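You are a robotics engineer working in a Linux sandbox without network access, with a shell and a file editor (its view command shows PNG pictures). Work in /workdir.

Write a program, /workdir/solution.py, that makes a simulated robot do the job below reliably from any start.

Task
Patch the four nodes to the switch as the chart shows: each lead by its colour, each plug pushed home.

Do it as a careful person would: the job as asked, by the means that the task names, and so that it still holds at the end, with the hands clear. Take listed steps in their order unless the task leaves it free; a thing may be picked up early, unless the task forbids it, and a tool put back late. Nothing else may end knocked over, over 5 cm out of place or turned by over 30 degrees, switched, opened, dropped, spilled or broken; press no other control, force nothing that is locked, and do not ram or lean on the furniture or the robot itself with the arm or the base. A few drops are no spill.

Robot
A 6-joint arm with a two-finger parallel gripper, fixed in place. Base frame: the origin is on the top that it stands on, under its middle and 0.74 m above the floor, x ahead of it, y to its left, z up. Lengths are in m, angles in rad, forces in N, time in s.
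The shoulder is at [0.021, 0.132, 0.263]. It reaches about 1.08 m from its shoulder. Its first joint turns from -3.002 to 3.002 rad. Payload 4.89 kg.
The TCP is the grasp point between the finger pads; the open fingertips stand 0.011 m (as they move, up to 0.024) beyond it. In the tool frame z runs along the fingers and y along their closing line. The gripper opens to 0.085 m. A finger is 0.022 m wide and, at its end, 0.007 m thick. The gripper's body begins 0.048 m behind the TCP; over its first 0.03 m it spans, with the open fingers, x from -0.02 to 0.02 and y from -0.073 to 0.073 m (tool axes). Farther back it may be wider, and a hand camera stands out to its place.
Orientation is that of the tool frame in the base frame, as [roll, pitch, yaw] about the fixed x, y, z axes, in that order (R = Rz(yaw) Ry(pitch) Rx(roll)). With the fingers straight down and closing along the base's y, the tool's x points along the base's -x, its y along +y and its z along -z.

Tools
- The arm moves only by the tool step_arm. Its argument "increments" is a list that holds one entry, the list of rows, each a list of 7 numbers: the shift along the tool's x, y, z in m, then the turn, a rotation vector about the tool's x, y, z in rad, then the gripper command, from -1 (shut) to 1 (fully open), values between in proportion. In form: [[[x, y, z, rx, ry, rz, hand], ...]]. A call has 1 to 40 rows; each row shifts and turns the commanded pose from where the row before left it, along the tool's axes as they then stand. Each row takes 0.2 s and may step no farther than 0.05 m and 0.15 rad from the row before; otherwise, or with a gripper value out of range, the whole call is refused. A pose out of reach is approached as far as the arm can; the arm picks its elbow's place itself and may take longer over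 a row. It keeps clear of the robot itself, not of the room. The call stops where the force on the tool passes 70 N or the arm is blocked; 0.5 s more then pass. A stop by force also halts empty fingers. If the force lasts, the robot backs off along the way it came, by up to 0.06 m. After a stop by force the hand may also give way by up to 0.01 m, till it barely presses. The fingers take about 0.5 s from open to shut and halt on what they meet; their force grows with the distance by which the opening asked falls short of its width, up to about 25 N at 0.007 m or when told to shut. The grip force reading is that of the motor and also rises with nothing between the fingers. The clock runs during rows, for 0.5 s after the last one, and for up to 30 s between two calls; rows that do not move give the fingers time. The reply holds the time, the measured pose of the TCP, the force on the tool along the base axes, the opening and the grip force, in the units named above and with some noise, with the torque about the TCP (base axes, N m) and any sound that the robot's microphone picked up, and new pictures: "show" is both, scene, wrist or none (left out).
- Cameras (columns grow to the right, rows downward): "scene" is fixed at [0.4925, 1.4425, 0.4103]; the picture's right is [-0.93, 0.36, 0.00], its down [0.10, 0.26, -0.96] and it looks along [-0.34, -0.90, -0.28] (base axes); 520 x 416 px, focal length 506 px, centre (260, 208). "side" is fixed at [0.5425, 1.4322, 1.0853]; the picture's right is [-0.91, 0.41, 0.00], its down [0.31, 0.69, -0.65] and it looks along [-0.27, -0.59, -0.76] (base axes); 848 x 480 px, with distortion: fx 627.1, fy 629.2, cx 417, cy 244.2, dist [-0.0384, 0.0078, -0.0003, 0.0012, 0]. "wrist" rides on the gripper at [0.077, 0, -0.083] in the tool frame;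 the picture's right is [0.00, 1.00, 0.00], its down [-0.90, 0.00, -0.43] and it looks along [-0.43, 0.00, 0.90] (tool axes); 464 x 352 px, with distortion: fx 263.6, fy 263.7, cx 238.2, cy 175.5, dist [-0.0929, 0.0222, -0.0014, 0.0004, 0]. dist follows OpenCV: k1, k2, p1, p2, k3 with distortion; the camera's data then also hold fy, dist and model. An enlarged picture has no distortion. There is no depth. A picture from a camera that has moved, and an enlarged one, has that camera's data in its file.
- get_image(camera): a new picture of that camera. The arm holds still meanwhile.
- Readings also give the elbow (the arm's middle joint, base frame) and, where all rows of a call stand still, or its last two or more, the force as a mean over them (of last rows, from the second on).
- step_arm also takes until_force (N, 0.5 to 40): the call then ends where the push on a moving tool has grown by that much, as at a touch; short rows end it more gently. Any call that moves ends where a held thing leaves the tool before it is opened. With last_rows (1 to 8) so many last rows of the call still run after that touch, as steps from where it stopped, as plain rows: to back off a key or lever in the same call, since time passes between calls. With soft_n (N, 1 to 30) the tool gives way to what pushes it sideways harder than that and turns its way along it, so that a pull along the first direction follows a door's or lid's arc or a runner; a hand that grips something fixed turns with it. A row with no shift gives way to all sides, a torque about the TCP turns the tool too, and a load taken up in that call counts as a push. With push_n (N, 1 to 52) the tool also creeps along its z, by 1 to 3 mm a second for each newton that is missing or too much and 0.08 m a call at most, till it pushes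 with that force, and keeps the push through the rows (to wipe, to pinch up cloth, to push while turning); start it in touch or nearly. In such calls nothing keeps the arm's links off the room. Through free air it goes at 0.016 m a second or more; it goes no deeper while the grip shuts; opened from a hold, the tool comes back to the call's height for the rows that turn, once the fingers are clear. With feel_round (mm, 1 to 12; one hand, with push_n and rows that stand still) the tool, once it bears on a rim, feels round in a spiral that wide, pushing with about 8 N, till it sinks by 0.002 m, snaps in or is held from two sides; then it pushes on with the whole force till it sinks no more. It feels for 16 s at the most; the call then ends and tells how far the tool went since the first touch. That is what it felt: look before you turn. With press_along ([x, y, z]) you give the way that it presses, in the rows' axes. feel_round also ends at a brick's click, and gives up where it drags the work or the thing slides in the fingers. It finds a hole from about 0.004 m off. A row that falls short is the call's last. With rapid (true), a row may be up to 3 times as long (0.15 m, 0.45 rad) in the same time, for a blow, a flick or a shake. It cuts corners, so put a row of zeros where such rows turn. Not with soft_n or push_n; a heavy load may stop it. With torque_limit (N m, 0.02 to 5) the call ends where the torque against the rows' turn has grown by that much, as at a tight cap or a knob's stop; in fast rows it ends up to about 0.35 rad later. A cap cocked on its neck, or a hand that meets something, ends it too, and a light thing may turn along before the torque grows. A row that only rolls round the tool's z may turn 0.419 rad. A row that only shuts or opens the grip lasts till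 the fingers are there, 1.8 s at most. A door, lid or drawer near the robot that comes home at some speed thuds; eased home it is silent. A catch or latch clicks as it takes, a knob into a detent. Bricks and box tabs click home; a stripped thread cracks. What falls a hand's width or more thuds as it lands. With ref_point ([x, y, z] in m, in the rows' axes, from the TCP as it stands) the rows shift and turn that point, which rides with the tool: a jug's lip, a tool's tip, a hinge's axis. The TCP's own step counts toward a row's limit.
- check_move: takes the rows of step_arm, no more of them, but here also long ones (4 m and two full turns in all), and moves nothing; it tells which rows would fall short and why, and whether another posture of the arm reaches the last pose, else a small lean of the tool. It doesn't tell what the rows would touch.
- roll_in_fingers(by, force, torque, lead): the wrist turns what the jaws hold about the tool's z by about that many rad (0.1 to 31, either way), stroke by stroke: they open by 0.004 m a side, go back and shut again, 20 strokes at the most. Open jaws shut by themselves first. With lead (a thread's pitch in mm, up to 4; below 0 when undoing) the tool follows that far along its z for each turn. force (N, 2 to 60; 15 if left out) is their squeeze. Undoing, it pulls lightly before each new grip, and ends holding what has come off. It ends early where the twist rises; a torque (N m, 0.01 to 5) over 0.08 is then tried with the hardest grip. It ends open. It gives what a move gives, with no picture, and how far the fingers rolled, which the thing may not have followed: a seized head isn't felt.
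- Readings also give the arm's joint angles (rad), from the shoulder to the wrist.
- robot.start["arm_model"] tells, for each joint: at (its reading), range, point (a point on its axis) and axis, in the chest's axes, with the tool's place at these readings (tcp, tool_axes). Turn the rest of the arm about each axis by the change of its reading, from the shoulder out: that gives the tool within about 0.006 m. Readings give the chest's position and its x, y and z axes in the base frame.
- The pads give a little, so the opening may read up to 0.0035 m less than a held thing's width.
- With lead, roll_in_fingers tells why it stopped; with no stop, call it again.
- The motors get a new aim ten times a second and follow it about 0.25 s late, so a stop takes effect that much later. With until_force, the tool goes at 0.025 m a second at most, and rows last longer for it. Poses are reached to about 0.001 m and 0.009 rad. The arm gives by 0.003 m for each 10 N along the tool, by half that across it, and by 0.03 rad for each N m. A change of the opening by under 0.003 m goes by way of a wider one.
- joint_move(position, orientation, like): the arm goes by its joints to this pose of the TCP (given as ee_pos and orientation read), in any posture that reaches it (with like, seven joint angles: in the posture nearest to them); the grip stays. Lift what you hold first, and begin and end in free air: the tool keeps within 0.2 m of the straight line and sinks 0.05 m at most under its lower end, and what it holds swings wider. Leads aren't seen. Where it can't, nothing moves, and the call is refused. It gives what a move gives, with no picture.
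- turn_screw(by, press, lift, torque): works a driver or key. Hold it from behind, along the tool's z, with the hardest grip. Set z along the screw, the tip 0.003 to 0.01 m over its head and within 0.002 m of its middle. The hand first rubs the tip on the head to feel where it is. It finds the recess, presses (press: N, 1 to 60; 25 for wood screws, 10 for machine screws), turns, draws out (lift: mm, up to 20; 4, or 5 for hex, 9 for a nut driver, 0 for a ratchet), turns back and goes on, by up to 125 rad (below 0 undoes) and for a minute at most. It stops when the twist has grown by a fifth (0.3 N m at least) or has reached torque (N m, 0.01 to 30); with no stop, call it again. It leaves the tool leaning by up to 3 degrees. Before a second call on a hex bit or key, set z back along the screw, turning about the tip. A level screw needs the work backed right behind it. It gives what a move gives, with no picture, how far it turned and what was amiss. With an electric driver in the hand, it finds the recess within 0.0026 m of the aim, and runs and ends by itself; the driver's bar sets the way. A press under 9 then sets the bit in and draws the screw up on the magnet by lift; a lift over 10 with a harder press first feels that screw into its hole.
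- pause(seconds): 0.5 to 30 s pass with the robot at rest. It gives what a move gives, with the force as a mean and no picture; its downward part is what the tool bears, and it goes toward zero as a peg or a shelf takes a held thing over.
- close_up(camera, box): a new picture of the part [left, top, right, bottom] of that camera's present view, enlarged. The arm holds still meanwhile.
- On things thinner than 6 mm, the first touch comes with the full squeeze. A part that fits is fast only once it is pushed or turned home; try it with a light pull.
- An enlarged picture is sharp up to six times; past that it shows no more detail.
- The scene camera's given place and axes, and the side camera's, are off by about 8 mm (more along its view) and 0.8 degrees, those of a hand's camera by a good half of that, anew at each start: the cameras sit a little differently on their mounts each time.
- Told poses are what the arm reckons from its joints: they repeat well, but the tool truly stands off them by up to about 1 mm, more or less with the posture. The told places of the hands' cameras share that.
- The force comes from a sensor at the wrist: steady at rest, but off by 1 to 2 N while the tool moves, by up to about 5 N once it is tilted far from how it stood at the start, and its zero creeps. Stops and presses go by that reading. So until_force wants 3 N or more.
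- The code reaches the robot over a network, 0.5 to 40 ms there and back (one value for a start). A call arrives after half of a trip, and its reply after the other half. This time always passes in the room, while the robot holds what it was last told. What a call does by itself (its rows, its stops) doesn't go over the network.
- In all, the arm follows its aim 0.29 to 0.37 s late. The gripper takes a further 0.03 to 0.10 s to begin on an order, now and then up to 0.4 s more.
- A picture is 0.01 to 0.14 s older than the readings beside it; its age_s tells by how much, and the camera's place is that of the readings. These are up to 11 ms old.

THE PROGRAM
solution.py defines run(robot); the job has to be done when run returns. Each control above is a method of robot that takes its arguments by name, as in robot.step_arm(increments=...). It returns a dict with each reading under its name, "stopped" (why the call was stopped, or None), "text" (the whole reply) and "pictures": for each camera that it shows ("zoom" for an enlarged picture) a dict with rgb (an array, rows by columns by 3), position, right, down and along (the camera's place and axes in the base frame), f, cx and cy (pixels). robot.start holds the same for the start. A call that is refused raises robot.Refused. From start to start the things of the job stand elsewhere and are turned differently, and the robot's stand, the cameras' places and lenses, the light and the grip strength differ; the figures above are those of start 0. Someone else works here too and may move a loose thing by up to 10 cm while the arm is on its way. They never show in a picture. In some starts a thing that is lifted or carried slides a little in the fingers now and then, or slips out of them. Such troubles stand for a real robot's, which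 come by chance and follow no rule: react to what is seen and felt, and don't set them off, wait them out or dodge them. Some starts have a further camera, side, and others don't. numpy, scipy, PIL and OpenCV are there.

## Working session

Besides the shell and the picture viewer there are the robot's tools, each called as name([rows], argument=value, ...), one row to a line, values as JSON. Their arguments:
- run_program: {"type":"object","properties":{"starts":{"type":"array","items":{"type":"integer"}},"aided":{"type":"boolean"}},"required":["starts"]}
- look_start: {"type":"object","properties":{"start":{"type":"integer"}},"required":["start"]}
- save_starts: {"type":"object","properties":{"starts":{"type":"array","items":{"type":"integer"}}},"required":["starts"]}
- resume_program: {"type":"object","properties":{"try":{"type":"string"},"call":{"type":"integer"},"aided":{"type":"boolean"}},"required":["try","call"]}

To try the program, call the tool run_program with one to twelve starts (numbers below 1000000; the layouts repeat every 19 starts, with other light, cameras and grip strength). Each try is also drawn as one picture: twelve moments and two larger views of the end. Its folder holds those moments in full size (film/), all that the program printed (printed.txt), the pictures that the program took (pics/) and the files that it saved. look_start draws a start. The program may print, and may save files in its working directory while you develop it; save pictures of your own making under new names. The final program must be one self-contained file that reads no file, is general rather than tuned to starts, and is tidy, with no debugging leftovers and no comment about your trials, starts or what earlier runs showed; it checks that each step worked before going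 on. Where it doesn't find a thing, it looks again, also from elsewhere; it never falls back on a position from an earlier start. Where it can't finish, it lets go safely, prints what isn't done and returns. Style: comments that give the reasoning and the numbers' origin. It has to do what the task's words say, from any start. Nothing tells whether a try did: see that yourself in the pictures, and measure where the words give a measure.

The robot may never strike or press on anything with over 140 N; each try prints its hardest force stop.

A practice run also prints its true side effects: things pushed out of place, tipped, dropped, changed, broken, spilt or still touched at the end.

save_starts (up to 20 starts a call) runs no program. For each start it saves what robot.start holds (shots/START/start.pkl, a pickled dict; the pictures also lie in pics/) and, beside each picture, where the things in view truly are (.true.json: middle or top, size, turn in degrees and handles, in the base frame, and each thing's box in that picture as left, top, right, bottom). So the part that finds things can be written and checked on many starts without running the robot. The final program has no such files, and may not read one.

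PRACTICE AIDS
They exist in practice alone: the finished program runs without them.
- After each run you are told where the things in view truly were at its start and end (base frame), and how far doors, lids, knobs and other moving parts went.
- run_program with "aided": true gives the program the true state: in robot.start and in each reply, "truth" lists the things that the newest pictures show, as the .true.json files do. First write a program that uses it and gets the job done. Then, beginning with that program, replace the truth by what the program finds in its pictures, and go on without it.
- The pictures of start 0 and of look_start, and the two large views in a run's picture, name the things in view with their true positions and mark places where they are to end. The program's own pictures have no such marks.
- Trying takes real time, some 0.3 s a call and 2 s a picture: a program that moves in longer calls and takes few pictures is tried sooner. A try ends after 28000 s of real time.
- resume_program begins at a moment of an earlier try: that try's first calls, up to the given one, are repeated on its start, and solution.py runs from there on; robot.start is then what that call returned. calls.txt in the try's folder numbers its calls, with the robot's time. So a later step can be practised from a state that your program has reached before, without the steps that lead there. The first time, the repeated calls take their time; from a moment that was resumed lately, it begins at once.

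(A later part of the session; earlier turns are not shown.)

```bash
cd /workdir; cat src/b_rig.py
```

```text
# ---------------------------------------------------------------- colours

# Once the grey bench is taken as white: each plastic's lowest and highest hue (degrees), and the
# least saturation that it has in the shade and in glare.
COLOURS = {"red": (-20, 16, 0.5, 0.3), "yellow": (36, 72, 0.6, 0.2),
           "green": (78, 170, 0.38, 0.28), "blue": (185, 245, 0.42, 0.3)}


def balanced(rgb, white):
    """Hue, saturation and value with the colour cast taken out."""
    raw = cv2.GaussianBlur(rgb.astype(np.float32), (0, 0), 0.55)
    rgb = (raw + 6) * (white.mean() / white).astype(np.float32)  # the 6 quietens the grain in the dark
    # A channel that is cut off at 255 would truly be at least as bright as the others.
    rgb = np.where(raw > 250, rgb.max(-1, keepdims=True), rgb)
    return cv2.split(cv2.cvtColor(rgb / 255, cv2.COLOR_RGB2HSV))


def hue_match(name, hue, value, slack=0):
    low, high = COLOURS[name][:2]
    if name == "yellow":  # it turns orange in the shade, and wood turns yellow in glare
        low = low + np.interp(value, (0.2, 0.5, 0.9, 1.0), (-4, 0, 1, 5)).astype(np.float32)
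    hue = (hue + 60) % 360 - 60
    return np.clip((np.minimum(hue - low, high - hue) + slack) / 4 + 0.5, 0, 1)


def colour_maps(rgb, white):
    """For each colour, the saturation of the pixels that have its hue."""
    hue, saturation, value = balanced(rgb, white)
    return {name: saturation * hue_match(name, hue, value) for name in COLOURS}


def white_of(pixels):
    """The colour cast, from pixels that mostly show the bench."""
    pixels = pixels.reshape(-1, 3).astype(float)
    pixels = pixels[pixels.sum(1) > max(60, np.percentile(pixels.sum(1), 30))]
    if len(pixels) < 20:
        return np.ones(3)
    return np.median((pixels + 6) / (pixels + 6).mean(1, keepdims=True), 0)


# ---------------------------------------------------------------- the rig
# The rig's frame: origin on the bench under the middle of the port row, x out of the face,
# y from node A towards node D. Sizes are measured from calibrated hand-camera pictures.

PORTS = dict(zip("AB1234CD", (-0.149, -0.103, -0.045, -0.015, 0.015, 0.045, 0.103, 0.149)))
PORT_HEIGHT = 0.042
RIG_HEIGHT, RIG_DEPTH, RIG_HALF = 0.079, 0.096, 0.170


def port_place(name):
    return np.array([0.0, PORTS[name], PORT_HEIGHT])


def tops_template(cell):
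    """The rig from above, columns along its x and rows along its y; 1 is white and 0 black."""
    x, y = np.meshgrid(np.arange(-RIG_DEPTH, 0.0, 0.001), np.abs(np.arange(-RIG_HALF, RIG_HALF, 0.001) + 0.0005))
    shade = np.where(y < 0.067, 0.0, 0.3)
    for middle in (PORTS["C"], PORTS["D"]):
        shade[abs(y - middle) < 0.019] = 1.0
        shade[(abs(y - middle) < 0.012) & (x > -0.088) & (x < -0.038)] = 0.75  # vents
        shade[(abs(y - middle) < 0.007) & (abs(x + 0.017) < 0.008)] = 0.65  # letter
    for middle in (PORTS["3"], PORTS["4"]):
        shade[(abs(y - middle) < 0.005) & (abs(x + 0.011) < 0.007)] = 0.45  # number
    size = round(RIG_DEPTH / cell), round(2 * RIG_HALF / cell)
    return cv2.resize(shade.astype(np.float32), size, interpolation=cv2.INTER_AREA)


def rig_guesses(view, middle, span, cell):
    """[(score, pose)] of places within `span` of `middle` whose tops look like the rig's.

    The tops look much the same from behind, so the front is the side with four colours on a plain bench.
    """
    steps = np.arange(-span, span, cell)
    points = plane_grid(Pose(middle), steps, steps)
    floor = view.sample(view.rgb, points)
    if not floor.any():
        return []
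    maps = colour_maps(view.rgb, white_of(floor[floor.min(-1) >= np.percentile(floor.min(-1)[floor.any(-1)], 70)]))
    disc = cv2.getStructuringElement(cv2.MORPH_ELLIPSE, (15, 15))
    thin = np.dstack([cv2.morphologyEx(m, cv2.MORPH_TOPHAT, disc) > 0.25 for m in maps.values()])
    thin = view.sample(thin.astype(np.float32), points)
    tops = np.log(view.sample(view.grey, points + RIG_HEIGHT * UP) + 30)
    shade = np.log(floor.astype(np.float32).max(-1) + 30)
    busy = (cv2.morphologyEx(shade, cv2.MORPH_GRADIENT, np.ones((3, 3))) > 0.5) | (shade < np.log(30 + 60))
    template = tops_template(cell)

    def fine(image):
        """Only the steps along the row: the gaps between the boxes fix the heading."""
        return cv2.Sobel(cv2.GaussianBlur(image, (0, 0), 0.7), cv2.CV_32F, 0, 1)

    n, found = len(steps), []
    for yaw in np.arange(0, 360, 3) * DEG:
        warp = cv2.getRotationMatrix2D((span / cell, span / cell), yaw / DEG, 1.0)
        turned = cv2.warpAffine(tops, warp, (n, n), borderMode=cv2.BORDER_REPLICATE)
        score = 1.0
        for image, pattern in ((turned, template), (fine(turned), fine(template))):
            score = score * np.clip(cv2.matchTemplate(image, pattern, cv2.TM_CCOEFF_NORMED), 0, 1)
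        # A lead covers about 2 % of the 0.30 x 0.34 m in front of the rig; a third of that counts in full.
        leads, clutter = [
            cv2.blur(cv2.warpAffine(layer, warp, (n, n)), (round(length / cell), len(template)), anchor=(0, 0))
            [:len(score), template.shape[1] - 1:] for layer, length in ((thin, 0.30), (busy.astype(np.float32), 0.2))]
        score *= (0.1 + 0.9 * np.minimum(leads / 0.007, 1).mean(-1)) * (1 - 0.9 * clutter)
        row, column = np.unravel_index(score.argmax(), score.shape)
        place = [steps[column] + RIG_DEPTH - cell / 2, steps[row] + RIG_HALF - cell / 2, 0]
        found.append((float(score.max()), flat_pose(flat_pose(middle, yaw)(place), yaw)))
    return distinct(found)


def distinct(guesses):
    """The best of each cluster of (score, pose), best first."""
    kept = []
    for score, pose in sorted(guesses, key=lambda g: -g[0]):
        if score > 0.05 and all(np.linalg.norm(pose.p - other.p) > 0.06
                                or np.linalg.norm(turn_between(pose.R, other.R)) > 0.6 for _, other in kept):
            kept.append((score, pose))
    return kept


def port_template(name, half_width, cell):
    """A port from the front: a 12.8 x 9.2 mm hole in a light 18.4 x 14.8 mm frame, on white or black."""
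    y, z = np.meshgrid(np.arange(-half_width, half_width + cell / 2, cell), np.arange(-0.009, 0.00901, cell))

    def box(width, height):
        return np.clip((width / 2 - abs(y)) / cell + 0.5, 0, 1) * np.clip((height / 2 - abs(z)) / cell + 0.5, 0, 1)

    frame, hole = box(0.0184, 0.0148), box(0.0128, 0.0092)
    shade = 1 - 0.2 * frame - 0.55 * hole if name.isalpha() else frame - hole
    return cv2.GaussianBlur(shade.astype(np.float32), (0, 0), 0.0004 / cell)


def spot_ports(view, rig, search, half_width=0.0115, cell=0.00025):
    """{port: pixel} for the ports that show clearly within `search` m of their places."""
    spots, grey = {}, view.grey
    reach = round(search / cell)
    for name in PORTS:
        middle = rig(port_place(name))
        sight = view.camera.p - middle
        if sight @ rig.R[:, 0] < 0.45 * np.linalg.norm(sight) or not view.holds(view.project(middle), 16):
            continue
        template = port_template(name, half_width, cell)
        rows, columns = [(np.arange(k + 2 * reach) - (k + 2 * reach - 1) / 2) * cell for k in template.shape]
        face = Pose(middle, rig.R[:, [1, 2, 0]])
        match = cv2.matchTemplate(view.sample(grey, plane_grid(face, columns, rows)), template, cv2.TM_CCOEFF_NORMED)
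        i, j = np.unravel_index(match.argmax(), match.shape)
        if match[i, j] > 0.88 and 0 < min(i, j) and max(i, j) < 2 * reach:
            def peak(a, b, c):
                return 0.5 * (a - c) / (a + c - 2 * b)
            offset = np.array([j + peak(*match[i, j - 1:j + 2]), i + peak(*match[i - 1:i + 2, j]), reach]) - reach
            spots[name] = view.project(face(offset * cell))
    return spots


def fit_rig(sightings, rig, mount, loose, fit_mount):
    """Rig pose, camera mount and the misses (m) that best explain [(view, {port: pixel})].

    `loose` is how far the rig may be from `rig`: (x, y, z, yaw). The mount is known to 5 mm and 0.5 degrees.
    """
    def unpack(v):
        moved = rig.nudged([v[0], v[1], v[2], 0, 0, v[3]])
        return moved, (v[4:] if fit_mount else mount)

    def misses(v):
        moved, mounted = unpack(v)
        out = []
        for view, spots in sightings:
            if spots:
                camera = view.told.nudged(mounted)
                places = moved([port_place(name) for name in spots])
                metres = camera.local(places)[:, 2:] / view.focal
                out.append((view.project(places, camera) - list(spots.values())) * metres)
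        return np.vstack(out)

    sigmas = np.r_[loose, [0.005] * 3 + [0.009] * 3] if fit_mount else np.array(loose)
    begin = np.r_[np.zeros(4), mount] if fit_mount else np.zeros(4)
    best = least_squares(lambda v: np.r_[misses(v).ravel() / 0.0002, v / sigmas], begin,
                         x_scale=sigmas, loss="soft_l1").x
    return *unpack(best), np.linalg.norm(misses(best), axis=1)
```

```bash
cd /workdir; cat src/c_leads.py
```

```text
# ---------------------------------------------------------------- the leads
# A plug's frame: origin in the middle of the coloured boot, x towards the cable, z up.
# Sizes are measured from enlarged hand-camera pictures.

BOOT = np.array([0.0114, 0.00695, 0.006])  # half sizes
PLUG_END = 0.024  # the nose's tip, and nearly the cone's, lie this far from the origin
CABLE_RADIUS, CABLE_LENGTH = 0.0018, 0.27


def corners(low, high):
    return np.array(np.meshgrid(*zip(low, high))).reshape(3, -1).T


def ring(x, radius):
    angles = np.arange(12) * np.pi / 6
    return np.column_stack([np.full(12, x), radius * np.cos(angles), radius * np.sin(angles)])


# The boot's edges are rounded; they are drawn as 0.6 mm bevels.
BOOT_SHAPE = np.vstack([corners(-half, half) for half in BOOT - 0.0006 * (1 - np.eye(3))])
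CONE_SHAPE = np.vstack([ring(BOOT[0], 0.0047), ring(0.0232, 0.003)])
STUB_SHAPE = np.vstack([ring(0.02, CABLE_RADIUS), ring(0.05, CABLE_RADIUS)])
NOSE_SHAPE = corners((-PLUG_END, -0.00585, -0.004), (-BOOT[0], 0.00585, 0.004))
# The left pad and its links in the tool's frame, with the hand wide open.
OPEN_FINGER = (corners((-0.012, 0.0415, -0.03), (0.0115, 0.053, 0.0115)),
               corners((-0.015, 0.0415, -0.06), (0.014, 0.075, -0.024)))


def plug_pose(p, yaw, pitch):
    """A positive pitch lifts the cable's end."""
    return Pose(p, turn(yaw * UP) @ turn([0, -pitch, 0]))


def seat(rig, port, short=0.0):
    """The pose of a plug that is home in this port, or `short` of it."""
    return rig * Pose(port_place(port) + (BOOT[0] + short, 0, 0))


def yaw_of(pose):
    return heading(pose.R[:, 0])


def pitch_of(pose):
    return np.arcsin(np.clip(pose.R[2, 0], -1, 1))


def outside(outline, pixels):
    """How far the pixels lie outside the convex hull of `outline`; negative inside."""
    hull = outline[cv2.convexHull(outline.astype(np.float32), returnPoints=False).ravel()]
    edges = np.roll(hull, -1, 0) - hull
    normals = edges[:, ::-1] * [1, -1] / (np.linalg.norm(edges, axis=1, keepdims=True) + 1e-9)
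    return (pixels @ normals.T - (hull * normals).sum(1)).max(1)


class LeadView(View):
    """A hand-camera picture that also tells how much of each pixel each colour covers.

    `open_hand` is the tool's pose if the fingers stand wide open; they then hide part of the bench.
    `slack` (degrees) widens the hues, for a plug that lies in the deep shade between the fingers.
    """

    def __init__(self, picture, mount, white, open_hand=None, slack=0):
        super().__init__(picture, mount)
        hue, saturation, value = balanced(self.rgb, white)
        reach = 2 * round(self.focal[0] / 130) + 1  # about a cable's width, at any enlargement
        self.cover = {}
        for name, limits in COLOURS.items():
            # Glare pales a lead and shade deepens it, so edges are set against the strongest colour nearby.
            least = np.interp(value, (0.6, 1.0), limits[2:]).astype(np.float32)
            strength = saturation * hue_match(name, hue, value, slack)
            level = np.maximum(cv2.blur(cv2.dilate(strength, np.ones((reach, reach))), (3, 3)), least)
            self.cover[name] = np.clip((strength / level - 0.52) / 0.4 + 0.5, 0, 1)
        fingers = np.zeros(hue.shape, np.float32)
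        for part in OPEN_FINGER if open_hand else ():
            for side in (1, -1):
                outline = self.project(open_hand(part * [1, side, 1])).astype(np.int32)
                cv2.fillConvexPoly(fingers, cv2.convexHull(outline), 1)
        grey = (saturation < np.interp(value, (0.4, 0.9), (0.3, 0.18))) & (value > 0.12)
        self.bare = np.where(grey, 1, -1) * (1 - fingers)  # 1 is plain bench, -1 something else
        # Where a lead may be although it doesn't show: behind the fingers or another lead, or lost in glare.
        self.hidden = {}
        for name, cover in self.cover.items():
            others = cv2.dilate(np.max([c for n, c in self.cover.items() if n != name], 0), np.ones((3, 3)))
            if name == "yellow":
                others = np.maximum(others, self.rgb[..., :2].min(-1) > 248)
            self.hidden[name] = np.maximum(others * (1 - cover), fingers).astype(np.float32)

    def mask_out(self, points):
        """Nothing is read from where the convex hull of these points shows."""
        for hidden in self.hidden.values():
            cv2.fillConvexPoly(hidden, cv2.convexHull(self.project(points).astype(np.int32)), 1)


def presence(views, points):
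    """For a 2-D grid of points and each colour, 0 to 1: do all the pictures that can see the point show it?"""
    total, weight = 0.0, 0.0
    for view in views:
        cover = cv2.GaussianBlur(np.dstack(list(view.cover.values())), (0, 0), 0.7)
        sees = 1 - np.dstack(list(view.hidden.values()))
        pixels = view.project(points).astype(np.float32)
        total = total + cv2.remap(sees * np.log(cover + 0.03), pixels, None, cv2.INTER_LINEAR)
        weight = weight + cv2.remap(sees, pixels, None, cv2.INTER_LINEAR)
    agreed = np.exp(total / np.maximum(weight, 1e-3)) * np.clip(weight - 0.9, 0, 1)  # one picture gives no depth
    return dict(zip(COLOURS, np.moveaxis(agreed, -1, 0)))


def plug_pattern(yaw, cell):
    """A filter that gives 1 on a plug seen from above, and about 0 on bare bench, cables and big things."""
    steps = np.arange(-0.036, 0.0361, cell)
    x, y, _ = np.moveaxis(flat_pose((0, 0, 0), yaw).local(plane_grid(Pose(), steps, steps)), -1, 0)
    y = np.abs(y)
    parts = ((0.35, (abs(x) < 0.010) & (y < 0.003)), (0.35, (abs(x) < 0.010) & (y > 0.003) & (y < 0.006)),
             (0.3, (x > 0.012) & (x < 0.033) & (y < 0.0018)),
             (-0.6, (abs(x) < 0.011) & (y > 0.0095) & (y < 0.014)), (-0.5, (x > 0.016) & (x < 0.03) & (abs(y - 0.008) < 0.002)),
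             (-0.5, (abs(x + 0.019) < 0.004) & (y < 0.006)))
    return sum(share * part / part.sum() for share, part in parts).astype(np.float32)


def fit_plug(views, colour, guess, sigmas):
    """(pose, misfit) of the plug whose outline best matches the colour in these pictures.

    `sigmas` say how far it may be from `guess`, along and about its own axes. A misfit of 0 is
    a perfect match, and 1 is no match at all.
    """
    sigmas = np.r_[sigmas, 0.0004]  # the last unknown is how much the colour bleeds over its edge
    free = np.flatnonzero(sigmas)
    state = np.zeros(7)

    def distances(view, pose, pixels, pixel_size):
        def beyond(shape):
            return outside(view.project(pose(shape)), pixels) * pixel_size
        body = beyond(BOOT_SHAPE)
        if pose.local(view.camera.p)[0] < -BOOT[0]:  # from the front, the nose hides some of the boot
            body = np.maximum(body, -beyond(NOSE_SHAPE))
        return np.minimum(body, beyond(CONE_SHAPE)), beyond(STUB_SHAPE)

    for band, softness in ((0.004, 0.0015), (0.0015, 0.0)):
        pose, patches = guess.nudged(state[:6]), []
        for view in views:
            pixel_size = view.camera.local(pose.p)[2] / view.focal[0]
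            outline = view.project(pose(np.vstack([BOOT_SHAPE, CONE_SHAPE])))
            low = np.maximum(outline.min(0) - band / pixel_size, 0).astype(int)
            high = np.minimum(outline.max(0) + band / pixel_size + 1, view.size).astype(int)
            if pixel_size <= 0 or (high - low).min() < 4:
                continue
            stride = max(1, int(band / 4 / pixel_size))
            pixels = np.mgrid[low[0]:high[0]:stride, low[1]:high[1]:stride].reshape(2, -1).T
            pixels = pixels[np.abs(distances(view, pose, pixels, pixel_size)[0]) < band]
            edge = max(softness, 1.5 * pixel_size, stride * pixel_size)
            cover = cv2.GaussianBlur(view.cover[colour], (0, 0), 0.3 * edge / pixel_size)
            patches.append((view, pixels, pixel_size, edge, cover[pixels[:, 1], pixels[:, 0]],
                            1 - view.hidden[colour][pixels[:, 1], pixels[:, 0]]))
        seen = sum(patch[-1].sum() for patch in patches)
        if seen < 100:
            return guess, 1.0

        def misses(values):
            state[free] = values
            pose, out = guess.nudged(state[:6]), []
            for view, pixels, pixel_size, edge, cover, weight in patches:
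                drawn = 0.5 - 0.5 * np.tanh(2 * (np.minimum(*distances(view, pose, pixels, pixel_size)) - state[6]) / edge)
                out.append((drawn - cover) * weight)
            # Neighbouring pixels err alike, so all of them together count as about 100 readings to 0.15.
            return np.r_[np.concatenate(out) / 0.15 * np.sqrt(100 / seen), values / sigmas[free]]

        best = least_squares(misses, state[free], max_nfev=12, ftol=2e-3,
                             x_scale=np.array([0.001] * 3 + [0.05] * 3 + [0.001])[free])
        misfit = np.sum(misses(best.x)[:-len(free)] ** 2) * 0.15 ** 2 / 100 / 0.4
    return guess.nudged(state[:6]), misfit


class Scene:
    """Where the leads are, from several pictures of the bench in front of the rig.

    seated: {port: colour}; plugs: {colour: poses of its loose plugs}; ends: [(colour, plug, points of its cable)].
    """
    CELL = 0.002  # finer than a cable is thick, so that no cable falls between the grid's points

    def __init__(self, views, rig, filled_ports=(), depth=0.32, half_width=0.23):
        self.views, self.rig = views, rig
        xs, ys = np.arange(0.001, depth, self.CELL), np.arange(-half_width, half_width, self.CELL)
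        self.corner = np.array([xs[0], ys[0], self.CELL])
        layer = plane_grid(rig, xs, ys).astype(np.float32)
        self.grid = np.stack([layer + np.float32(z * UP) for z in np.arange(self.CELL, 0.075, self.CELL)])
        slices = [presence(views, block.reshape(-1, len(xs), 3)) for block in np.array_split(self.grid, 4)]
        filled = {c: np.vstack([s[c] for s in slices]).reshape(self.grid.shape[:3]) for c in COLOURS}
        # Pictures from above smear a cable upward and downward; blurring along z makes its true height stand out.
        soft = {c: gaussian_filter1d(volume, 1.5, axis=0, mode="nearest") for c, volume in filled.items()}
        self.thin = {c: v - np.array([cv2.blur(level, (9, 9)) for level in v]) for c, v in soft.items()}
        boots = rig(np.array([[port_place(port) + (x, 0, 0) for x in np.linspace(0.008, 0.028, 6)] for port in PORTS]))
        self.seated = {port: colour for colour, found in presence(views, boots).items()
                       for port, values in zip(PORTS, found) if values.mean() > (0.35 if port in filled_ports else 0.6)}
        # Other things show as patches, wider than any plug, where most pictures don't see the grey bench.
        covered = sum(view.sample(view.bare, layer) for view in views) < -0.5
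        self.clutter = cv2.morphologyEx(covered.astype(np.uint8), cv2.MORPH_OPEN, np.ones((11, 11))) > 0
        self.plugs = {colour: self.loose_plugs(colour, volume) for colour, volume in filled.items()}
        ends = [(colour, plug) for colour, plugs in self.plugs.items() for plug in plugs]
        ends += [(colour, seat(rig, port)) for port, colour in self.seated.items()]
        self.ends = [(colour, plug, self.cable_of(colour, plug)) for colour, plug in ends]

    def is_seated(self, plug):
        return not any(plug is other for plugs in self.plugs.values() for other in plugs)

    def side(self, colour, plug):
        """1 if the rest of the lead lies to the plug's left, else -1."""
        rest = [other.p for c, other, _ in self.ends if c == colour and other is not plug]
        rest = rest or [cable[-1] for _, other, cable in self.ends if other is plug]
        return 1 if plug.local(rest[0])[1] > 0 else -1

    def cable_of(self, colour, plug):
        """The plug's half of the cable, as far as it shows."""
        points, shown = self.follow(colour, plug, 0.55 * CABLE_LENGTH)
        return points[:1 + max(np.flatnonzero(shown > 0.2), default=0)]

    def follow(self, colour, plug, length):
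        """(points 4 mm apart along the plug's cable, how clearly each shows), by a beam search."""
        bends = np.array([(left, up) for left in np.linspace(-0.3, 0.3, 7) for up in (-0.15, 0, 0.15)])
        paths, ways = plug([[[PLUG_END, 0, 0]]]), np.array([[yaw_of(plug), pitch_of(plug)]])
        marks, totals = np.zeros((1, 0)), np.zeros(1)
        for _ in range(round(length / 0.004)):
            parents = np.repeat(np.arange(len(ways)), len(bends))
            yaw, pitch = (ways[:, None] + bends).reshape(-1, 2).T
            pitch = np.clip(pitch, -0.8, 0.8)
            level = np.cos(pitch)
            ends = paths[parents, -1] + 0.004 * np.column_stack([level * np.cos(yaw), level * np.sin(yaw), np.sin(pitch)])
            cells = (self.rig.local(ends) - self.corner) / self.CELL
            shown = map_coordinates(self.thin[colour], cells.T[::-1], order=1, mode="nearest")
            shown[(cells[:, 2] < -0.5) | (cells[:, :2] < 0).any(1) | (cells[:, 1::-1] > self.clutter.shape).any(1)] = 0
            sums = totals[parents] + shown * level ** 2 - np.tile(bends ** 2 @ (0.6, 2.0), len(ways))
            order = np.argsort(-sums)
            kinds = np.round(np.column_stack([cells, yaw * 5, pitch * 3])[order]) @ 300.0 ** np.arange(5)
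            keep = order[np.sort(np.unique(kinds, return_index=True)[1])[:150]]
            paths = np.concatenate([paths[parents[keep]], ends[keep, None]], 1)
            marks = np.column_stack([marks[parents[keep]], shown[keep]])
            ways, totals = np.column_stack([yaw, pitch])[keep], sums[keep]
        return paths[0, 1:], marks[0]

    def loose_plugs(self, colour, volume):
        """Plug-like spots that the plug's outline fits and that a cable leaves from."""
        seats = [seat(self.rig, port) for port, c in self.seated.items() if c == colour]
        levels = [z for z in range(2, 30, 3) if volume[z].max() > 0.5]
        if len(seats) >= 2 or not levels:
            return []
        yaws = np.arange(0, 360, 12) * DEG
        scores = np.array([[cv2.filter2D(volume[z], -1, pattern, borderType=cv2.BORDER_CONSTANT) for z in levels]
                           for pattern in (plug_pattern(yaw, self.CELL) for yaw in yaws)])
        best, places = scores.max(0) * (1 - 0.4 * self.clutter), self.grid[levels]
        for plug in seats:
            best[np.linalg.norm(places - plug.p, axis=-1) < 0.018] = 0
        # Each find has a merit: about 1.3 for a plug in plain view, and under 1 for a look-alike.
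        found = [(9, plug, self.cable_of(colour, plug)) for plug in seats]
        for _ in range(8):
            at = np.unravel_index(best.argmax(), best.shape)
            score = best[at]
            if score < 0.3 or sum(merit > 1.1 for merit, _, _ in found) >= 2:
                break
            guess = flat_pose(places[at], yaw_of(self.rig) + yaws[scores[(slice(None), *at)].argmax()])
            best[np.linalg.norm((places - guess.p) * [1, 1, 0.4], axis=-1) < 0.011] = 0
            pose, misfit = fit_plug(self.views, colour, guess, (0.005, 0.005, 0.005, 0, 0.15, 0.3))
            if misfit > 0.4 or any(np.linalg.norm(pose.p - other.p) < 0.01 for _, other, _ in found):
                continue
            cable, shown = self.follow(colour, pose, 0.55 * CABLE_LENGTH)
            joined = any(np.linalg.norm(other[-8:] - cable[-4], axis=1).min() < 0.01 for _, _, other in found)
            on_cable = any(np.linalg.norm((other - pose.p)[:, :2], axis=1).min() < 0.006 for merit, _, other in found if merit > 0.8)
            found.append((score + min(shown[:25].mean(), 0.5) - misfit + 0.2 * joined - 0.3 * on_cable, pose, cable))
            self.log.append((colour, score, misfit, found[-1][0]))  #DBG
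        plugs = [pose for merit, pose, _ in sorted(found, key=lambda f: -f[0])[len(seats):2] if merit > 0.8]
        # Heights come out up to 3 mm too great, and a plug on a cable lies 3.6 mm up: anything less is flat on the bench.
        floor = self.rig.p[2] + BOOT[2]
        return [fit_plug(self.views, colour, flat_pose((*plug.p[:2], floor), yaw_of(plug)), (0.003, 0.003, 0, 0, 0, 0.1))[0]
                if plug.p[2] < floor + 0.0033 else plug for plug in plugs]
    log = []  #DBG
```

```bash
cd /workdir; cat src/d_chart.py src/e_grasp.py
```

```text
# ---------------------------------------------------------------- the chart
# Each row reads "NODE <letter>", a badge in the lead's colour, "PORT <digit>".

def find_badges(view):
    """[(colour, corners)] from the top row down, corners from the upper left clockwise; or None."""
    options = []
    for colour, saturation in colour_maps(view.rgb, white_of(view.rgb[view.grey >= np.percentile(view.grey, 75)])).items():
        boxes = []
        for contour in cv2.findContours((saturation > 0.33).astype(np.uint8), cv2.RETR_EXTERNAL, cv2.CHAIN_APPROX_SIMPLE)[0]:
            box = cv2.minAreaRect(contour)
            short, long = sorted(box[1])
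            if short > 6 and 2 < long / short < 6 and cv2.contourArea(cv2.convexHull(contour)) > 0.8 * short * long:
                boxes.append((colour, cv2.boxPoints(box), long))
        options.append(boxes)
    down = -view.camera.R[2, :2] / np.linalg.norm(view.camera.R[2, :2])
    right = np.array([down[1], -down[0]])
    for rows in itertools.product(*options):
        rows = sorted(rows, key=lambda row: row[1].mean(0) @ down)
        widths = np.array([long for _, _, long in rows])
        steps = np.diff([box.mean(0) for _, box, _ in rows], axis=0) / widths.mean()
        if np.ptp(widths) < 0.3 * widths.mean() and np.ptp(steps, axis=0).max() < 0.15 and (steps @ down).max() < 0.7:
            angles = [np.arctan2((box - box.mean(0)) @ down, (box - box.mean(0)) @ right) for _, box, _ in rows]
            return [(colour, box[np.argsort(angle)]) for (colour, box, _), angle in zip(rows, angles)]
    return None


def glyph_code(ink):
    """A glyph brought to one size and blurred, so that its shape counts and its typeface doesn't."""
    x, y, width, height = cv2.boundingRect(ink)
    narrow = int(np.clip(32 * width / height, 4, 20))
    code = np.zeros((32, 28), np.float32)
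    code[4:28, 14 - narrow // 2:][:, :narrow] = cv2.resize(np.float32(ink[y:y + height, x:x + width] > 0), (narrow, 24))
    code = cv2.GaussianBlur(code, (0, 0), 1.5).ravel()
    return (code - code.mean()) / np.linalg.norm(code - code.mean())


def read_glyphs(glyphs, alphabet):
    """The four glyphs as characters, each one used once; or None if they aren't clear."""
    models = [[glyph_code(cv2.putText(np.zeros((120, 120), np.uint8), c, (15, 100), font, 3.5, 255, 12)) for c in alphabet]
              for font in (cv2.FONT_HERSHEY_SIMPLEX, cv2.FONT_HERSHEY_COMPLEX)]
    likeness = np.inner([glyph_code(glyph) for glyph in glyphs], models).max(1)
    best = likeness.argmax(1)
    return [alphabet[i] for i in best] if len(set(best)) == 4 and likeness.max(1).min() > 0.7 else None


def read_chart(view):
    """{colour: (node, switch port)}, or None if the picture doesn't show the whole chart clearly."""
    badges = find_badges(view)
    if badges is None:
        return None
    # On the straightened sheet a badge is 160 x 42 px and a row 66 px high, as on the printed one.
    badge = np.array([(-80, -21), (80, -21), (80, 21), (-80, 21)]) + (280, 33)
    straighten = cv2.findHomography(np.vstack([box for _, box in badges]),
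                                    np.vstack([badge + (0, 66 * i) for i in range(4)]).astype(np.float32))[0]
    sheet = cv2.warpPerspective(view.grey, straighten, (560, 4 * 66), flags=cv2.INTER_CUBIC)
    paper = cv2.morphologyEx(sheet, cv2.MORPH_CLOSE, np.ones((15, 15)))
    ink = cv2.threshold(np.uint8(np.clip(sheet / (paper + 1), 0, 1) * 255), 0, 1, cv2.THRESH_BINARY_INV | cv2.THRESH_OTSU)[1]
    letters, digits = [], []
    for row in np.split(ink, 4):
        for part, glyphs in ((row[:, :194], letters), (row[:, 366:], digits)):
            _, labels, stats, _ = cv2.connectedComponentsWithStats(np.ascontiguousarray(part))
            shapes = [i for i, (_, _, width, height, _) in enumerate(stats) if 18 < height < 44 and width > 6]
            if not shapes:
                return None
            glyphs.append(np.uint8(labels == max(shapes, key=lambda i: stats[i, 0])))  # the last one of its words
    nodes, ports = read_glyphs(letters, "ABCD"), read_glyphs(digits, "1234")
    return nodes and ports and {colour: pair for (colour, _), pair in zip(badges, zip(nodes, ports))}


# ---------------------------------------------------------------- where the hand fits

TIP, FINGER_HALF = 0.024, 0.011  # with the hand nearly shut, the fingertips stand 0.024 m beyond the TCP
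TILT = 15 * DEG  # leaning back this much keeps the finger links off the rig's top edge
# The hand's outline by height over the fingertips: half its thickness, and how far it stands out
# beyond the pads. The fingers are measured from pictures, the body is as specified.
HAND_HEIGHTS = (0.0, 0.012, 0.036, 0.05, 0.07, 0.10, 0.11)
HAND_THICKNESS = (0.011, 0.011, 0.014, 0.015, 0.02, 0.02, 0.045)
HAND_FLANK = (0.007, 0.011, 0.016, 0.034, 0.055, 0.062, 0.062)
CAMERA_BALL = np.array([0.077, 0, -0.083]), 0.025
CLEAN = 8.0  # a grasp that costs less than this touches nothing but its plug


def hold_on(along, tilt, rise=0.0, yaw=0.0):
    """The tool in a plug's frame, with the fingers' low corner 0.8 mm + `rise` over the plug's underside."""
    axes = hand_axes(yaw, tilt)
    height = 0.0008 + rise + FINGER_HALF * abs(np.sin(tilt)) - BOOT[2]
    return Pose((along, 0, height) - TIP * axes[:, 2], axes)


def drawn_back(tool, distance):
    return tool.shifted(-distance * tool.R[:, 2])


def lowest(tool):
    """The height of the fingertips' lowest corner."""
    return tool.p[2] + TIP * tool.R[2, 2] - FINGER_HALF * abs(tool.R[2, 0])


def gaps(tool, opening, balls):
    """From balls (x, y, z, radius): the least gap to the whole hand, and to the shaft that the tips come down."""
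    local = tool.local(balls[:, :3])
    x, y = np.abs(local[:, :2]).T - balls[:, 3]
    y, up = y - opening / 2, TIP - local[:, 2] + balls[:, 3]
    whole = np.max([x - np.interp(up, HAND_HEIGHTS, HAND_THICKNESS), y - np.interp(up, HAND_HEIGHTS, HAND_FLANK), -up], 0)
    camera = np.linalg.norm(local - CAMERA_BALL[0], axis=1) - CAMERA_BALL[1]
    # The height of what lies on the bench is known three times as well as its place.
    shaft = np.max([x - FINGER_HALF, y - np.interp(up, HAND_HEIGHTS[:2], HAND_FLANK[:2]), -3 * up], 0)
    return np.minimum(whole, camera).min(initial=1), shaft.min(initial=1)


def balls(points, radius=0.0):
    points = np.reshape(points, (-1, 3))
    return np.column_stack([points, np.broadcast_to(radius, len(points))])


def plug_balls(plug):
    return balls(plug([(x, 0, 0) for x in (-0.019, -0.012, -0.005, 0.005, 0.017)]), (0.006, 0.006, 0.0065, 0.0065, 0.004))


def rig_balls(rig):
    along = np.linspace(-RIG_HALF, RIG_HALF, 35)
    face = plane_grid(Pose(rig.p, rig.R[:, [1, 2, 0]]), along, np.linspace(0, RIG_HEIGHT, 9))
    return balls(np.vstack([face, plane_grid(rig.shifted(RIG_HEIGHT * UP), np.linspace(-RIG_DEPTH, 0, 9), along)
                            .transpose(1, 0, 2)]))


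class Grasp:
    """`tool` is where the hand closes; `hold` is its pose in the plug's frame once the jaws have squared the plug."""

    def __init__(self, cost, tool, opening, hold, by_cable=False):
        self.cost, self.tool, self.opening, self.hold, self.by_cable = cost, tool, opening, hold, by_cable


class Room:
    """What stands round one plug: `firm` things that the hand must not touch, and `loose` leads.

    The lead of the colour `without` is left out, for planning where to put it.
    """

    def __init__(self, scene, plug=None, without=None):
        self.floor = scene.rig.p[2]
        # The pictures don't tell how high other things are; they are taken to rise steeply to 55 mm.
        inset = cv2.distanceTransform(scene.clutter.astype(np.uint8), cv2.DIST_L2, 3) * scene.CELL
        tops = scene.grid[0] + np.minimum(0.008 + 2 * inset, 0.055)[..., None] * UP
        self.things = balls(tops[::3, ::3][scene.clutter[::3, ::3]])
        firm, loose, self.own = [rig_balls(scene.rig)], [np.zeros((0, 4))], np.zeros((0, 3))
        for colour, other, cable in scene.ends:
            cable = cable.copy()
            cable[cable[:, 2] < self.floor + 0.0055, 2] = self.floor + CABLE_RADIUS
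            if other is plug:
                self.own = cable
            elif colour != without:
                (firm if scene.is_seated(other) else loose).append(plug_balls(other))
                loose.append(balls(cable, CABLE_RADIUS))
        self.firm, self.loose = np.vstack(firm), np.vstack(loose)

    def cost(self, tool, opening, loose):
        """0 with 4 mm to spare, 10 where a fingertip meets a lead, and endless where the hand meets a firm thing."""
        if gaps(tool, opening, self.firm)[0] < 0.001:
            return np.inf
        whole, shaft = gaps(tool, opening, loose)
        things = gaps(tool, opening, self.things)[0]
        return 10 * np.clip(1 - shaft / 0.004, 0, 3) + 100 * np.clip(-whole, 0, 0.02) + 10 * np.clip(1 - things / 0.004, 0, 1.4)

    def on_floor(self, tool, height):
        return tool.shifted(UP * max(0, self.floor + height - lowest(tool)))

    def boot_grasps(self, plug, to_insert=True):
        """Grasps across the boot, cheapest first.

        To insert, the fingers must lean back and stop short of the boot's front, or they would meet the rig.
        """
        loose = np.vstack([self.loose, balls(self.own[3:], CABLE_RADIUS)])
        stances = [(0.003, 15, 0), (0.0065, 15, 0), (0.005, 8, 0), (0.003, 25, 0)]
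        if not to_insert:
            stances += [(along, tilt, yaw) for along in (-0.005, 0, 0.006) for tilt, yaw in ((0, 0), (-15, 0), (0, 180), (15, 180))]
        found = []
        for (along, tilt, yaw), skew, rise, spare in itertools.product(
                stances, (0, 10, -10, 20, -20, 30, -30), (0, 0.002, 0.004), (0.005, 0.003)):
            if rise + 2 * FINGER_HALF * abs(np.sin(tilt * DEG)) > 0.01:  # too little of the pads would bear
                continue
            hold, squared = hold_on(along, tilt * DEG, rise, yaw * DEG), plug.nudged([0, 0, 0, 0, 0, skew * DEG])
            tool = self.on_floor(squared * hold, 0.0008)
            opening = 2 * (BOOT[1] * np.cos(skew * DEG) + BOOT[0] * abs(np.sin(skew * DEG)) + spare)
            oddness = (abs(skew) / 9 + abs(tilt - 15) / 20 + yaw / 180 + 400 * rise
                       + 150 * abs(along - 0.003) + 400 * (0.005 - spare))
            found.append(Grasp(0.6 * oddness + self.cost(tool, opening, loose), tool, opening, squared.inverse() * tool))
        return sorted((g for g in found if g.cost < np.inf), key=lambda g: g.cost)

    def cable_grasps(self, plug):
        """Pinches of the cable, cheapest first; near the plug it is stiff enough to steer the plug by."""
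        found = []
        for i in range(4, len(self.own) - 2):
            rest = np.vstack([self.own[:i - 4], self.own[i + 5:]])
            loose = np.vstack([self.loose, plug_balls(plug), balls(rest, CABLE_RADIUS)])
            for yaw in (0, np.pi):
                axes = hand_axes(heading(self.own[i + 2] - self.own[i - 2]) + yaw, 0)
                tool = self.on_floor(Pose(self.own[i] + (TIP - 0.007) * UP, axes), 0.0002)
                cost = 0.15 * i + yaw / 3 + self.cost(tool, 0.015, loose)
                found.append(Grasp(cost, tool, 0.015, flat_pose(plug.p, yaw_of(plug)).inverse() * tool, by_cable=True))
        return sorted((g for g in found if g.cost < np.inf), key=lambda g: g.cost)

    def crowding(self, points):
        """How far, summed up, other things come within 25 mm of these points on the bench."""
        others = np.vstack([self.things, self.loose])
        apart = np.linalg.norm(points[:, None, :2] - others[:, :2], axis=-1) - others[:, 3]
        return np.clip(0.025 - apart.min(1, initial=1), 0, None).sum()
```

```bash
cd /workdir; sed -n 1,260p src/f_job.py
```

```text
# ---------------------------------------------------------------- the job

NOSE = PLUG_END - BOOT[0]  # how deep a plug goes in
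U_WIDTH = 0.045  # a free lead springs into a U with its plugs this far apart
HIGH, LOW = 0.29, 0.07  # carrying heights: with the whole lead off the bench, and just over the plugged cables
CLEAR = 0.085  # drawn back this far from a plug, the fingertips are over every cable
SNAG = 8  # N; a lead weighs next to nothing, and the rig begins to slide at about 18 N
ROLL = 1  #DBG
# Hand stations (x, y, z, yaw, tilt in the rig's frame). No two share a y, or the parallel cables
# would seem to meet in the air.
SURVEY = [(0.06, -0.09, 0.19, 0, -0.35), (0.18, -0.03, 0.19, 0, -0.05), (0.18, 0.09, 0.19, 0, -0.05), (0.06, 0.04, 0.19, 0, -0.35)]
WIDE_SURVEY = [(0.10, 0.17, 0.19, 0, -0.35), (0.26, 0.05, 0.21, 0, -0.3), (0.26, -0.12, 0.21, 0, -0.3), (0.10, -0.20, 0.19, 0, -0.35)]


class Job:
    def __init__(self, robot):
        self.robot, self.arm = robot, Arm(robot)
        self.mount, self.white = np.zeros(6), np.ones(3)  # the hand camera's misplacement and colour cast
        self.rig = self.scene = None
        self.hold = None  # the tool's pose in the frame of the plug that it carries
        self.wanted = {}  # port: colour
        self.home = set()  # ports whose plug has latched and stood a pull
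        self.failures = dict.fromkeys(COLOURS, 0)
        self.moves = dict.fromkeys(COLOURS, 0)  # how often each lead was laid elsewhere

    # ------------------------------------------------------------ looking and getting about

    def picture(self, camera="wrist"):
        return self.robot.get_image(camera=camera)["pictures"][camera]

    def look(self):
        return View(self.picture(), self.mount)

    def enlarged(self, view, points, margin=12):
        """An enlarged picture of the part of the hand camera's present view that holds these points."""
        pixels = view.project(points).reshape(-1, 2)
        middle = (pixels.min(0) + pixels.max(0)) / 2
        half = view.size / 2 * np.clip(np.max((np.ptp(pixels, axis=0) + 2 * margin) / view.size), 1 / 6, 1)
        middle = np.clip(middle, half, view.size - half)
        box = [int(round(v)) for v in (*(middle - half), *(middle + half))]
        return self.robot.close_up(camera="wrist", box=box)["pictures"]["zoom"]

    def at_height(self, pose, height):
        return pose.shifted(UP * (self.rig.p[2] + height - pose.p[2]))

    def travel(self, goal, height=0.11):
        """Up, across at `height` over the bench or more, and down; big turns are made higher up where the arm can."""
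        arm = self.arm
        if np.linalg.norm(arm.aim.p - arm.pose.p) > 0.0015:  # a push or a stop has left the aim unknown
            arm.aim = arm.pose
        turning = np.linalg.norm(turn_between(arm.aim.R, goal.R)) > 1.3
        for level in (max(height, 0.15 * turning), height, 0.8 * height):
            ways = [self.at_height(pose, level) for pose in (arm.aim, goal) if pose.p[2] < self.rig.p[2] + level - 0.005]
            route = arm.route(ways + [goal])
            if route:
                if not arm.send(route[0]) and (arm.reading["stopped"] or np.linalg.norm(arm.pose.p - goal.p) > 0.02):
                    raise Trouble("the arm was stopped on its way")
                return
        raise Trouble("a pose is out of reach")

    def visit(self, stations, height=0.11):
        """Goes to each station that it can, with the hand wide open, and yields there."""
        self.arm.set_opening(0.085)
        for x, y, z, yaw, tilt in stations:
            try:
                self.travel(self.rig * Pose((x, y, z), hand_axes(yaw, tilt)), height)
            except Trouble as t:
                print("  skip", x, y, z, t)  #DBG
                continue
            yield

    # ------------------------------------------------------------ the rig and the chart

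    def find_rig(self):
        views = [View(self.picture(name)) for name in self.robot.start["pictures"] if name != "wrist"]
        guesses = [g for view in views for g in rig_guesses(view, (0, 0, 0), 1.15, 0.005)[:4]]
        agreed = [(sum(s for s, other in guesses if np.linalg.norm(other.p - pose.p) < 0.08
                       and other.R[:, 0] @ pose.R[:, 0] > 0.9) + 0.01 * score, pose) for score, pose in guesses]
        for _, guess in distinct(agreed)[:3]:
            self.rig = guess
            self.rig = self.rig_from_above()
            if self.rig and self.calibrate():
                return
        raise Trouble("the switch wasn't found")

    def rig_from_above(self):
        """The rig's pose to a few mm, if it stands near where it is thought to be."""
        for _ in self.visit([(0.06, 0, 0.33, 0, 0), (0.06, -0.12, 0.30, 0, 0)], height=0.33):
            guesses = rig_guesses(self.look(), self.rig.p, 0.35, 0.0025)
            if guesses and guesses[0][0] > 0.25:
                return guesses[0][1]
        return None

    def calibrate(self):
        """The free ports, seen from several sides, tell where the rig is, and at first also how the hand camera sits."""
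        stations = [(0.12, 0, 0.19, 0, 0.8), (0.09, -0.05, 0.11, -0.6, 0.6), (0.09, 0.02, 0.11, 0.5, 0.6),
                    (0.09, 0, 0.09, 0, 0.9), (0.06, -0.06, 0.1, 0, TILT), (0.06, 0.06, 0.1, 0, TILT)]
        pictures, rough, misses, first = [], self.rig, [np.inf], self.scene is None
        for _ in self.visit(stations, height=0):
            pictures.append(self.picture())
            views = [View(picture, self.mount) for picture in pictures]
            sightings = [(view, spot_ports(view, self.rig, 0.005 if np.isfinite(misses[0]) else 0.012)) for view in views]
            if first and len(sightings[0][1]) < 4:
                return False
            if any(spots for _, spots in sightings):
                loose = (0.02, 0.02, 0.003, 0.1) if first else (0.005, 0.005, 0.0001, 0.03)
                self.rig, self.mount, misses = fit_rig(sightings, rough, self.mount, loose, first)
        return np.median(misses) < 0.0006

    def track_rig(self, sightings, slack):
        """The rig stands loose, so it is followed by its free ports. False if none of them shows."""
        if not any(spots for _, spots in sightings):
            return False
        rig = fit_rig(sightings, self.rig, self.mount, (0.002, 0.002, 0.0001, 0.012), False)[0]
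        ends = [port_place("A"), port_place("D")]
        moved = np.linalg.norm(rig(ends) - self.rig(ends), axis=1).max()
        (moved > 0.0015 or not slack) and print("  rig", '/'.join(''.join(s) for _, s in sightings), (self.rig.local(rig(ends)) - ends)[:, :2].ravel() * 1000, end="")  #DBG
        if moved > slack:
            self.rig = rig
        return True

    def read_chart(self):
        sheet = self.rig(corners((-0.19, -0.15, 0.02), (-0.19, 0.15, 0.26)))
        for _ in self.visit([(0.08, 0, 0.2, 0, 1.15), (0.12, -0.05, 0.22, 0, 1.3), (0.15, 0.05, 0.16, 0, 1.3), (0.2, 0, 0.25, 0, 1.2)]):
            view = self.look()
            chart = read_chart(View(self.enlarged(view, sheet), self.mount)) or read_chart(view)
            if chart:
                self.wanted = {port: colour for colour, ports in chart.items() for port in ports}
                return
        raise Trouble("the chart couldn't be read")

    # ------------------------------------------------------------ seeing the leads

    def bench_views(self, stations):
        shots = [(self.picture(), self.arm.pose) for _ in self.visit(stations)]
        if stations is SURVEY:
            if len(shots) < 2:
                raise Trouble("the bench can't be looked over")
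            self.white = white_of(np.vstack([picture["rgb"][:200, 100:360] for picture, _ in shots]))  # mostly bench
        return [LeadView(picture, self.mount, self.white, hand) for picture, hand in shots]

    def survey(self):
        self.robot.tag = "survey"  #DBG
        views = self.bench_views(SURVEY)
        # From this far off the ports are found to about 1 mm, so smaller changes are left to the close look.
        if self.undone() and not self.track_rig([(view, spot_ports(view, self.rig, 0.008)) for view in views], 0.002):
            self.robot.tag = "lost"  #DBG
            rig = self.rig_from_above()
            print("  rig lost", rig and self.rig.local(rig.p) * 1000)  #DBG
            if rig and (np.linalg.norm(rig.p - self.rig.p) > 0.007 or abs(wrap(yaw_of(rig) - yaw_of(self.rig))) > 0.05):
                self.rig = rig
                self.calibrate()
                self.robot.tag = "survey"  #DBG
                views = self.bench_views(SURVEY)
        self.scene = Scene(views, self.rig, self.home)
        if len(self.scene.ends) < len(PORTS):
            self.robot.tag = "wide"  #DBG
            self.scene = Scene(views + self.bench_views(WIDE_SURVEY), self.rig, self.home, 0.42, 0.32)
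        self.robot.scene(self.scene)  #DBG
        self.home &= set(self.scene.seated)

    # ------------------------------------------------------------ choosing what to do

    def ports_of(self, colour):
        """The lead's two ports, in the order of the rig's y."""
        return sorted((port for port in self.wanted if self.wanted[port] == colour), key=PORTS.get)

    def undone(self):
        return [colour for colour in COLOURS if not self.home.issuperset(self.ports_of(colour))]

    def urgency(self, colour):
        """A begun lead comes first, then the wide arches, so that the short loops lie on top of them.

        A lead that keeps failing waits, since moving the others may free it.
        """
        low, high = self.ports_of(colour)
        nearest = min((self.rig.local(plug.p)[0] for plug in self.scene.plugs[colour]), default=1)
        return self.failures[colour] // 3, colour not in self.scene.seated.values(), round(PORTS[low] - PORTS[high], 2), nearest

    def reachable(self, grasps, limit=np.inf, place=None):
        """The cheapest grasp that the arm gets to, and can take to `place`.

        The wrist has to get there by the short way round, or it would wind up the cable on the way back.
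        """
        refused = []
        for grasp in grasps:
            if grasp.cost > limit:
                break
            if any(np.linalg.norm(grasp.tool.R - other.R) < 0.05 and np.linalg.norm(grasp.tool.p - other.p) < 0.01 for other in refused):
                continue
            ends = [grasp.tool] + ([place * grasp.hold] if place else [])
            if self.arm.route([pose for end in ends for pose in (drawn_back(end, CLEAR), end)], either_way=False):
                return grasp
            refused.append(grasp.tool)
        return None

    def grasp_to_insert(self, colour, plug):
        """A clean grasp; the more often the lead was moved for one in vain, the less is asked."""
        return self.reachable(Room(self.scene, plug).boot_grasps(plug), CLEAN + 3 * self.moves[colour])

    def resting(self, port, side, depth, apart):
        """How the free plug lies, as measured, with the other one in this port and the cable bowed between them."""
        yaw = -side * min((7 + 510 * depth) * apart / 0.11, 75) * DEG
        return self.rig * flat_pose((depth, PORTS[port] + side * apart, BOOT[2]), yaw)

    def advance(self, colour):
        """Does one thing that brings this lead nearer to being patched."""
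        free = [port for port in self.ports_of(colour) if port not in self.home]
        for port in free:
            if self.scene.seated.get(port) == colour:
                return self.push_again(colour, port)
        if not self.scene.plugs[colour]:
            raise Trouble(f"no free {colour} plug shows")
        if len(free) == 1:
            return self.second_plug(colour, free[0])
        blocker = self.blocker(colour)
        return self.lay_elsewhere(blocker) if blocker else self.first_plug(colour)

    def blocker(self, colour):
        """The outermost untouched lead with a plug where this lead's loop will lie, if there is one."""
        low, high = (PORTS[port] for port in self.ports_of(colour))
        depth = 0.185 - 0.27 * (high - low)  # loops reach 0.16 m out over a span of 0.06, and 0.13 over 0.16
        places = [(self.rig.local(plug.p), other) for other, plugs in self.scene.plugs.items() for plug in plugs
                  if other != colour and other not in self.scene.seated.values() and self.moves[other] < 3]
        inside = [(x, other) for (x, y, _), other in places if x < depth and low - 0.035 < y < high + 0.035]
        return max(inside)[1] if inside else None

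    def first_plug(self, colour):
        """Lays the lead down beside its port, then draws one plug away sideways, so that the other stays in the open.

        Carried straight in, the stiff cable would push the other plug up against the rig.
        """
        cleared, options = Room(self.scene, without=colour), []
        for plug in self.scene.plugs[colour]:
            grasp, side = self.grasp_to_insert(colour, plug), self.scene.side(colour, plug)
            port = self.ports_of(colour)[side < 0]
            for depth, aside in itertools.product((0.07, 0.10, 0.13), (0.035, 0.06)) if grasp else ():
                launch = self.rig * Pose((depth, PORTS[port] + aside * side, LOW))
                # Let down from on high, the other plug lands 0 to 0.05 m farther out and 0.06 to 0.09 m to its side.
                landings = [self.resting(port, side, depth + out, aside + beside) for out in (0, 0.025, 0.05) for beside in (0.06, 0.09)]
                cost = grasp.cost + 100 * np.mean([cleared.crowding(plug_balls(landing)[:, :3]) for landing in landings])
                # Where the arm can't lift it clear, it trails behind, so the way had better lead away from its side.
                cost += 20 * max(0, -side * launch.local(plug.p)[1]) + 20 * abs(depth - 0.09) - 20 * aside
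                options.append((cost, plug, grasp, port, launch))
        if not options:
            return self.lay_elsewhere(colour)
        _, plug, grasp, port, launch = min(options, key=lambda option: option[0])
        print("  first", colour, port, self.rig.local(launch.p) * 1000, ' '.join(f'{o[3]}:{o[0]:.0f}' for o in options))  #DBG
        self.pick(colour, plug, grasp)
        self.carry(*self.overhead(launch, HIGH), launch)
        self.insert(colour, port)

    def second_plug(self, colour, port):
        plug = self.scene.plugs[colour][0]
        grasp = self.grasp_to_insert(colour, plug)
        if grasp is None:
            return self.lay_elsewhere(colour)
        self.pick(colour, plug, grasp)
```

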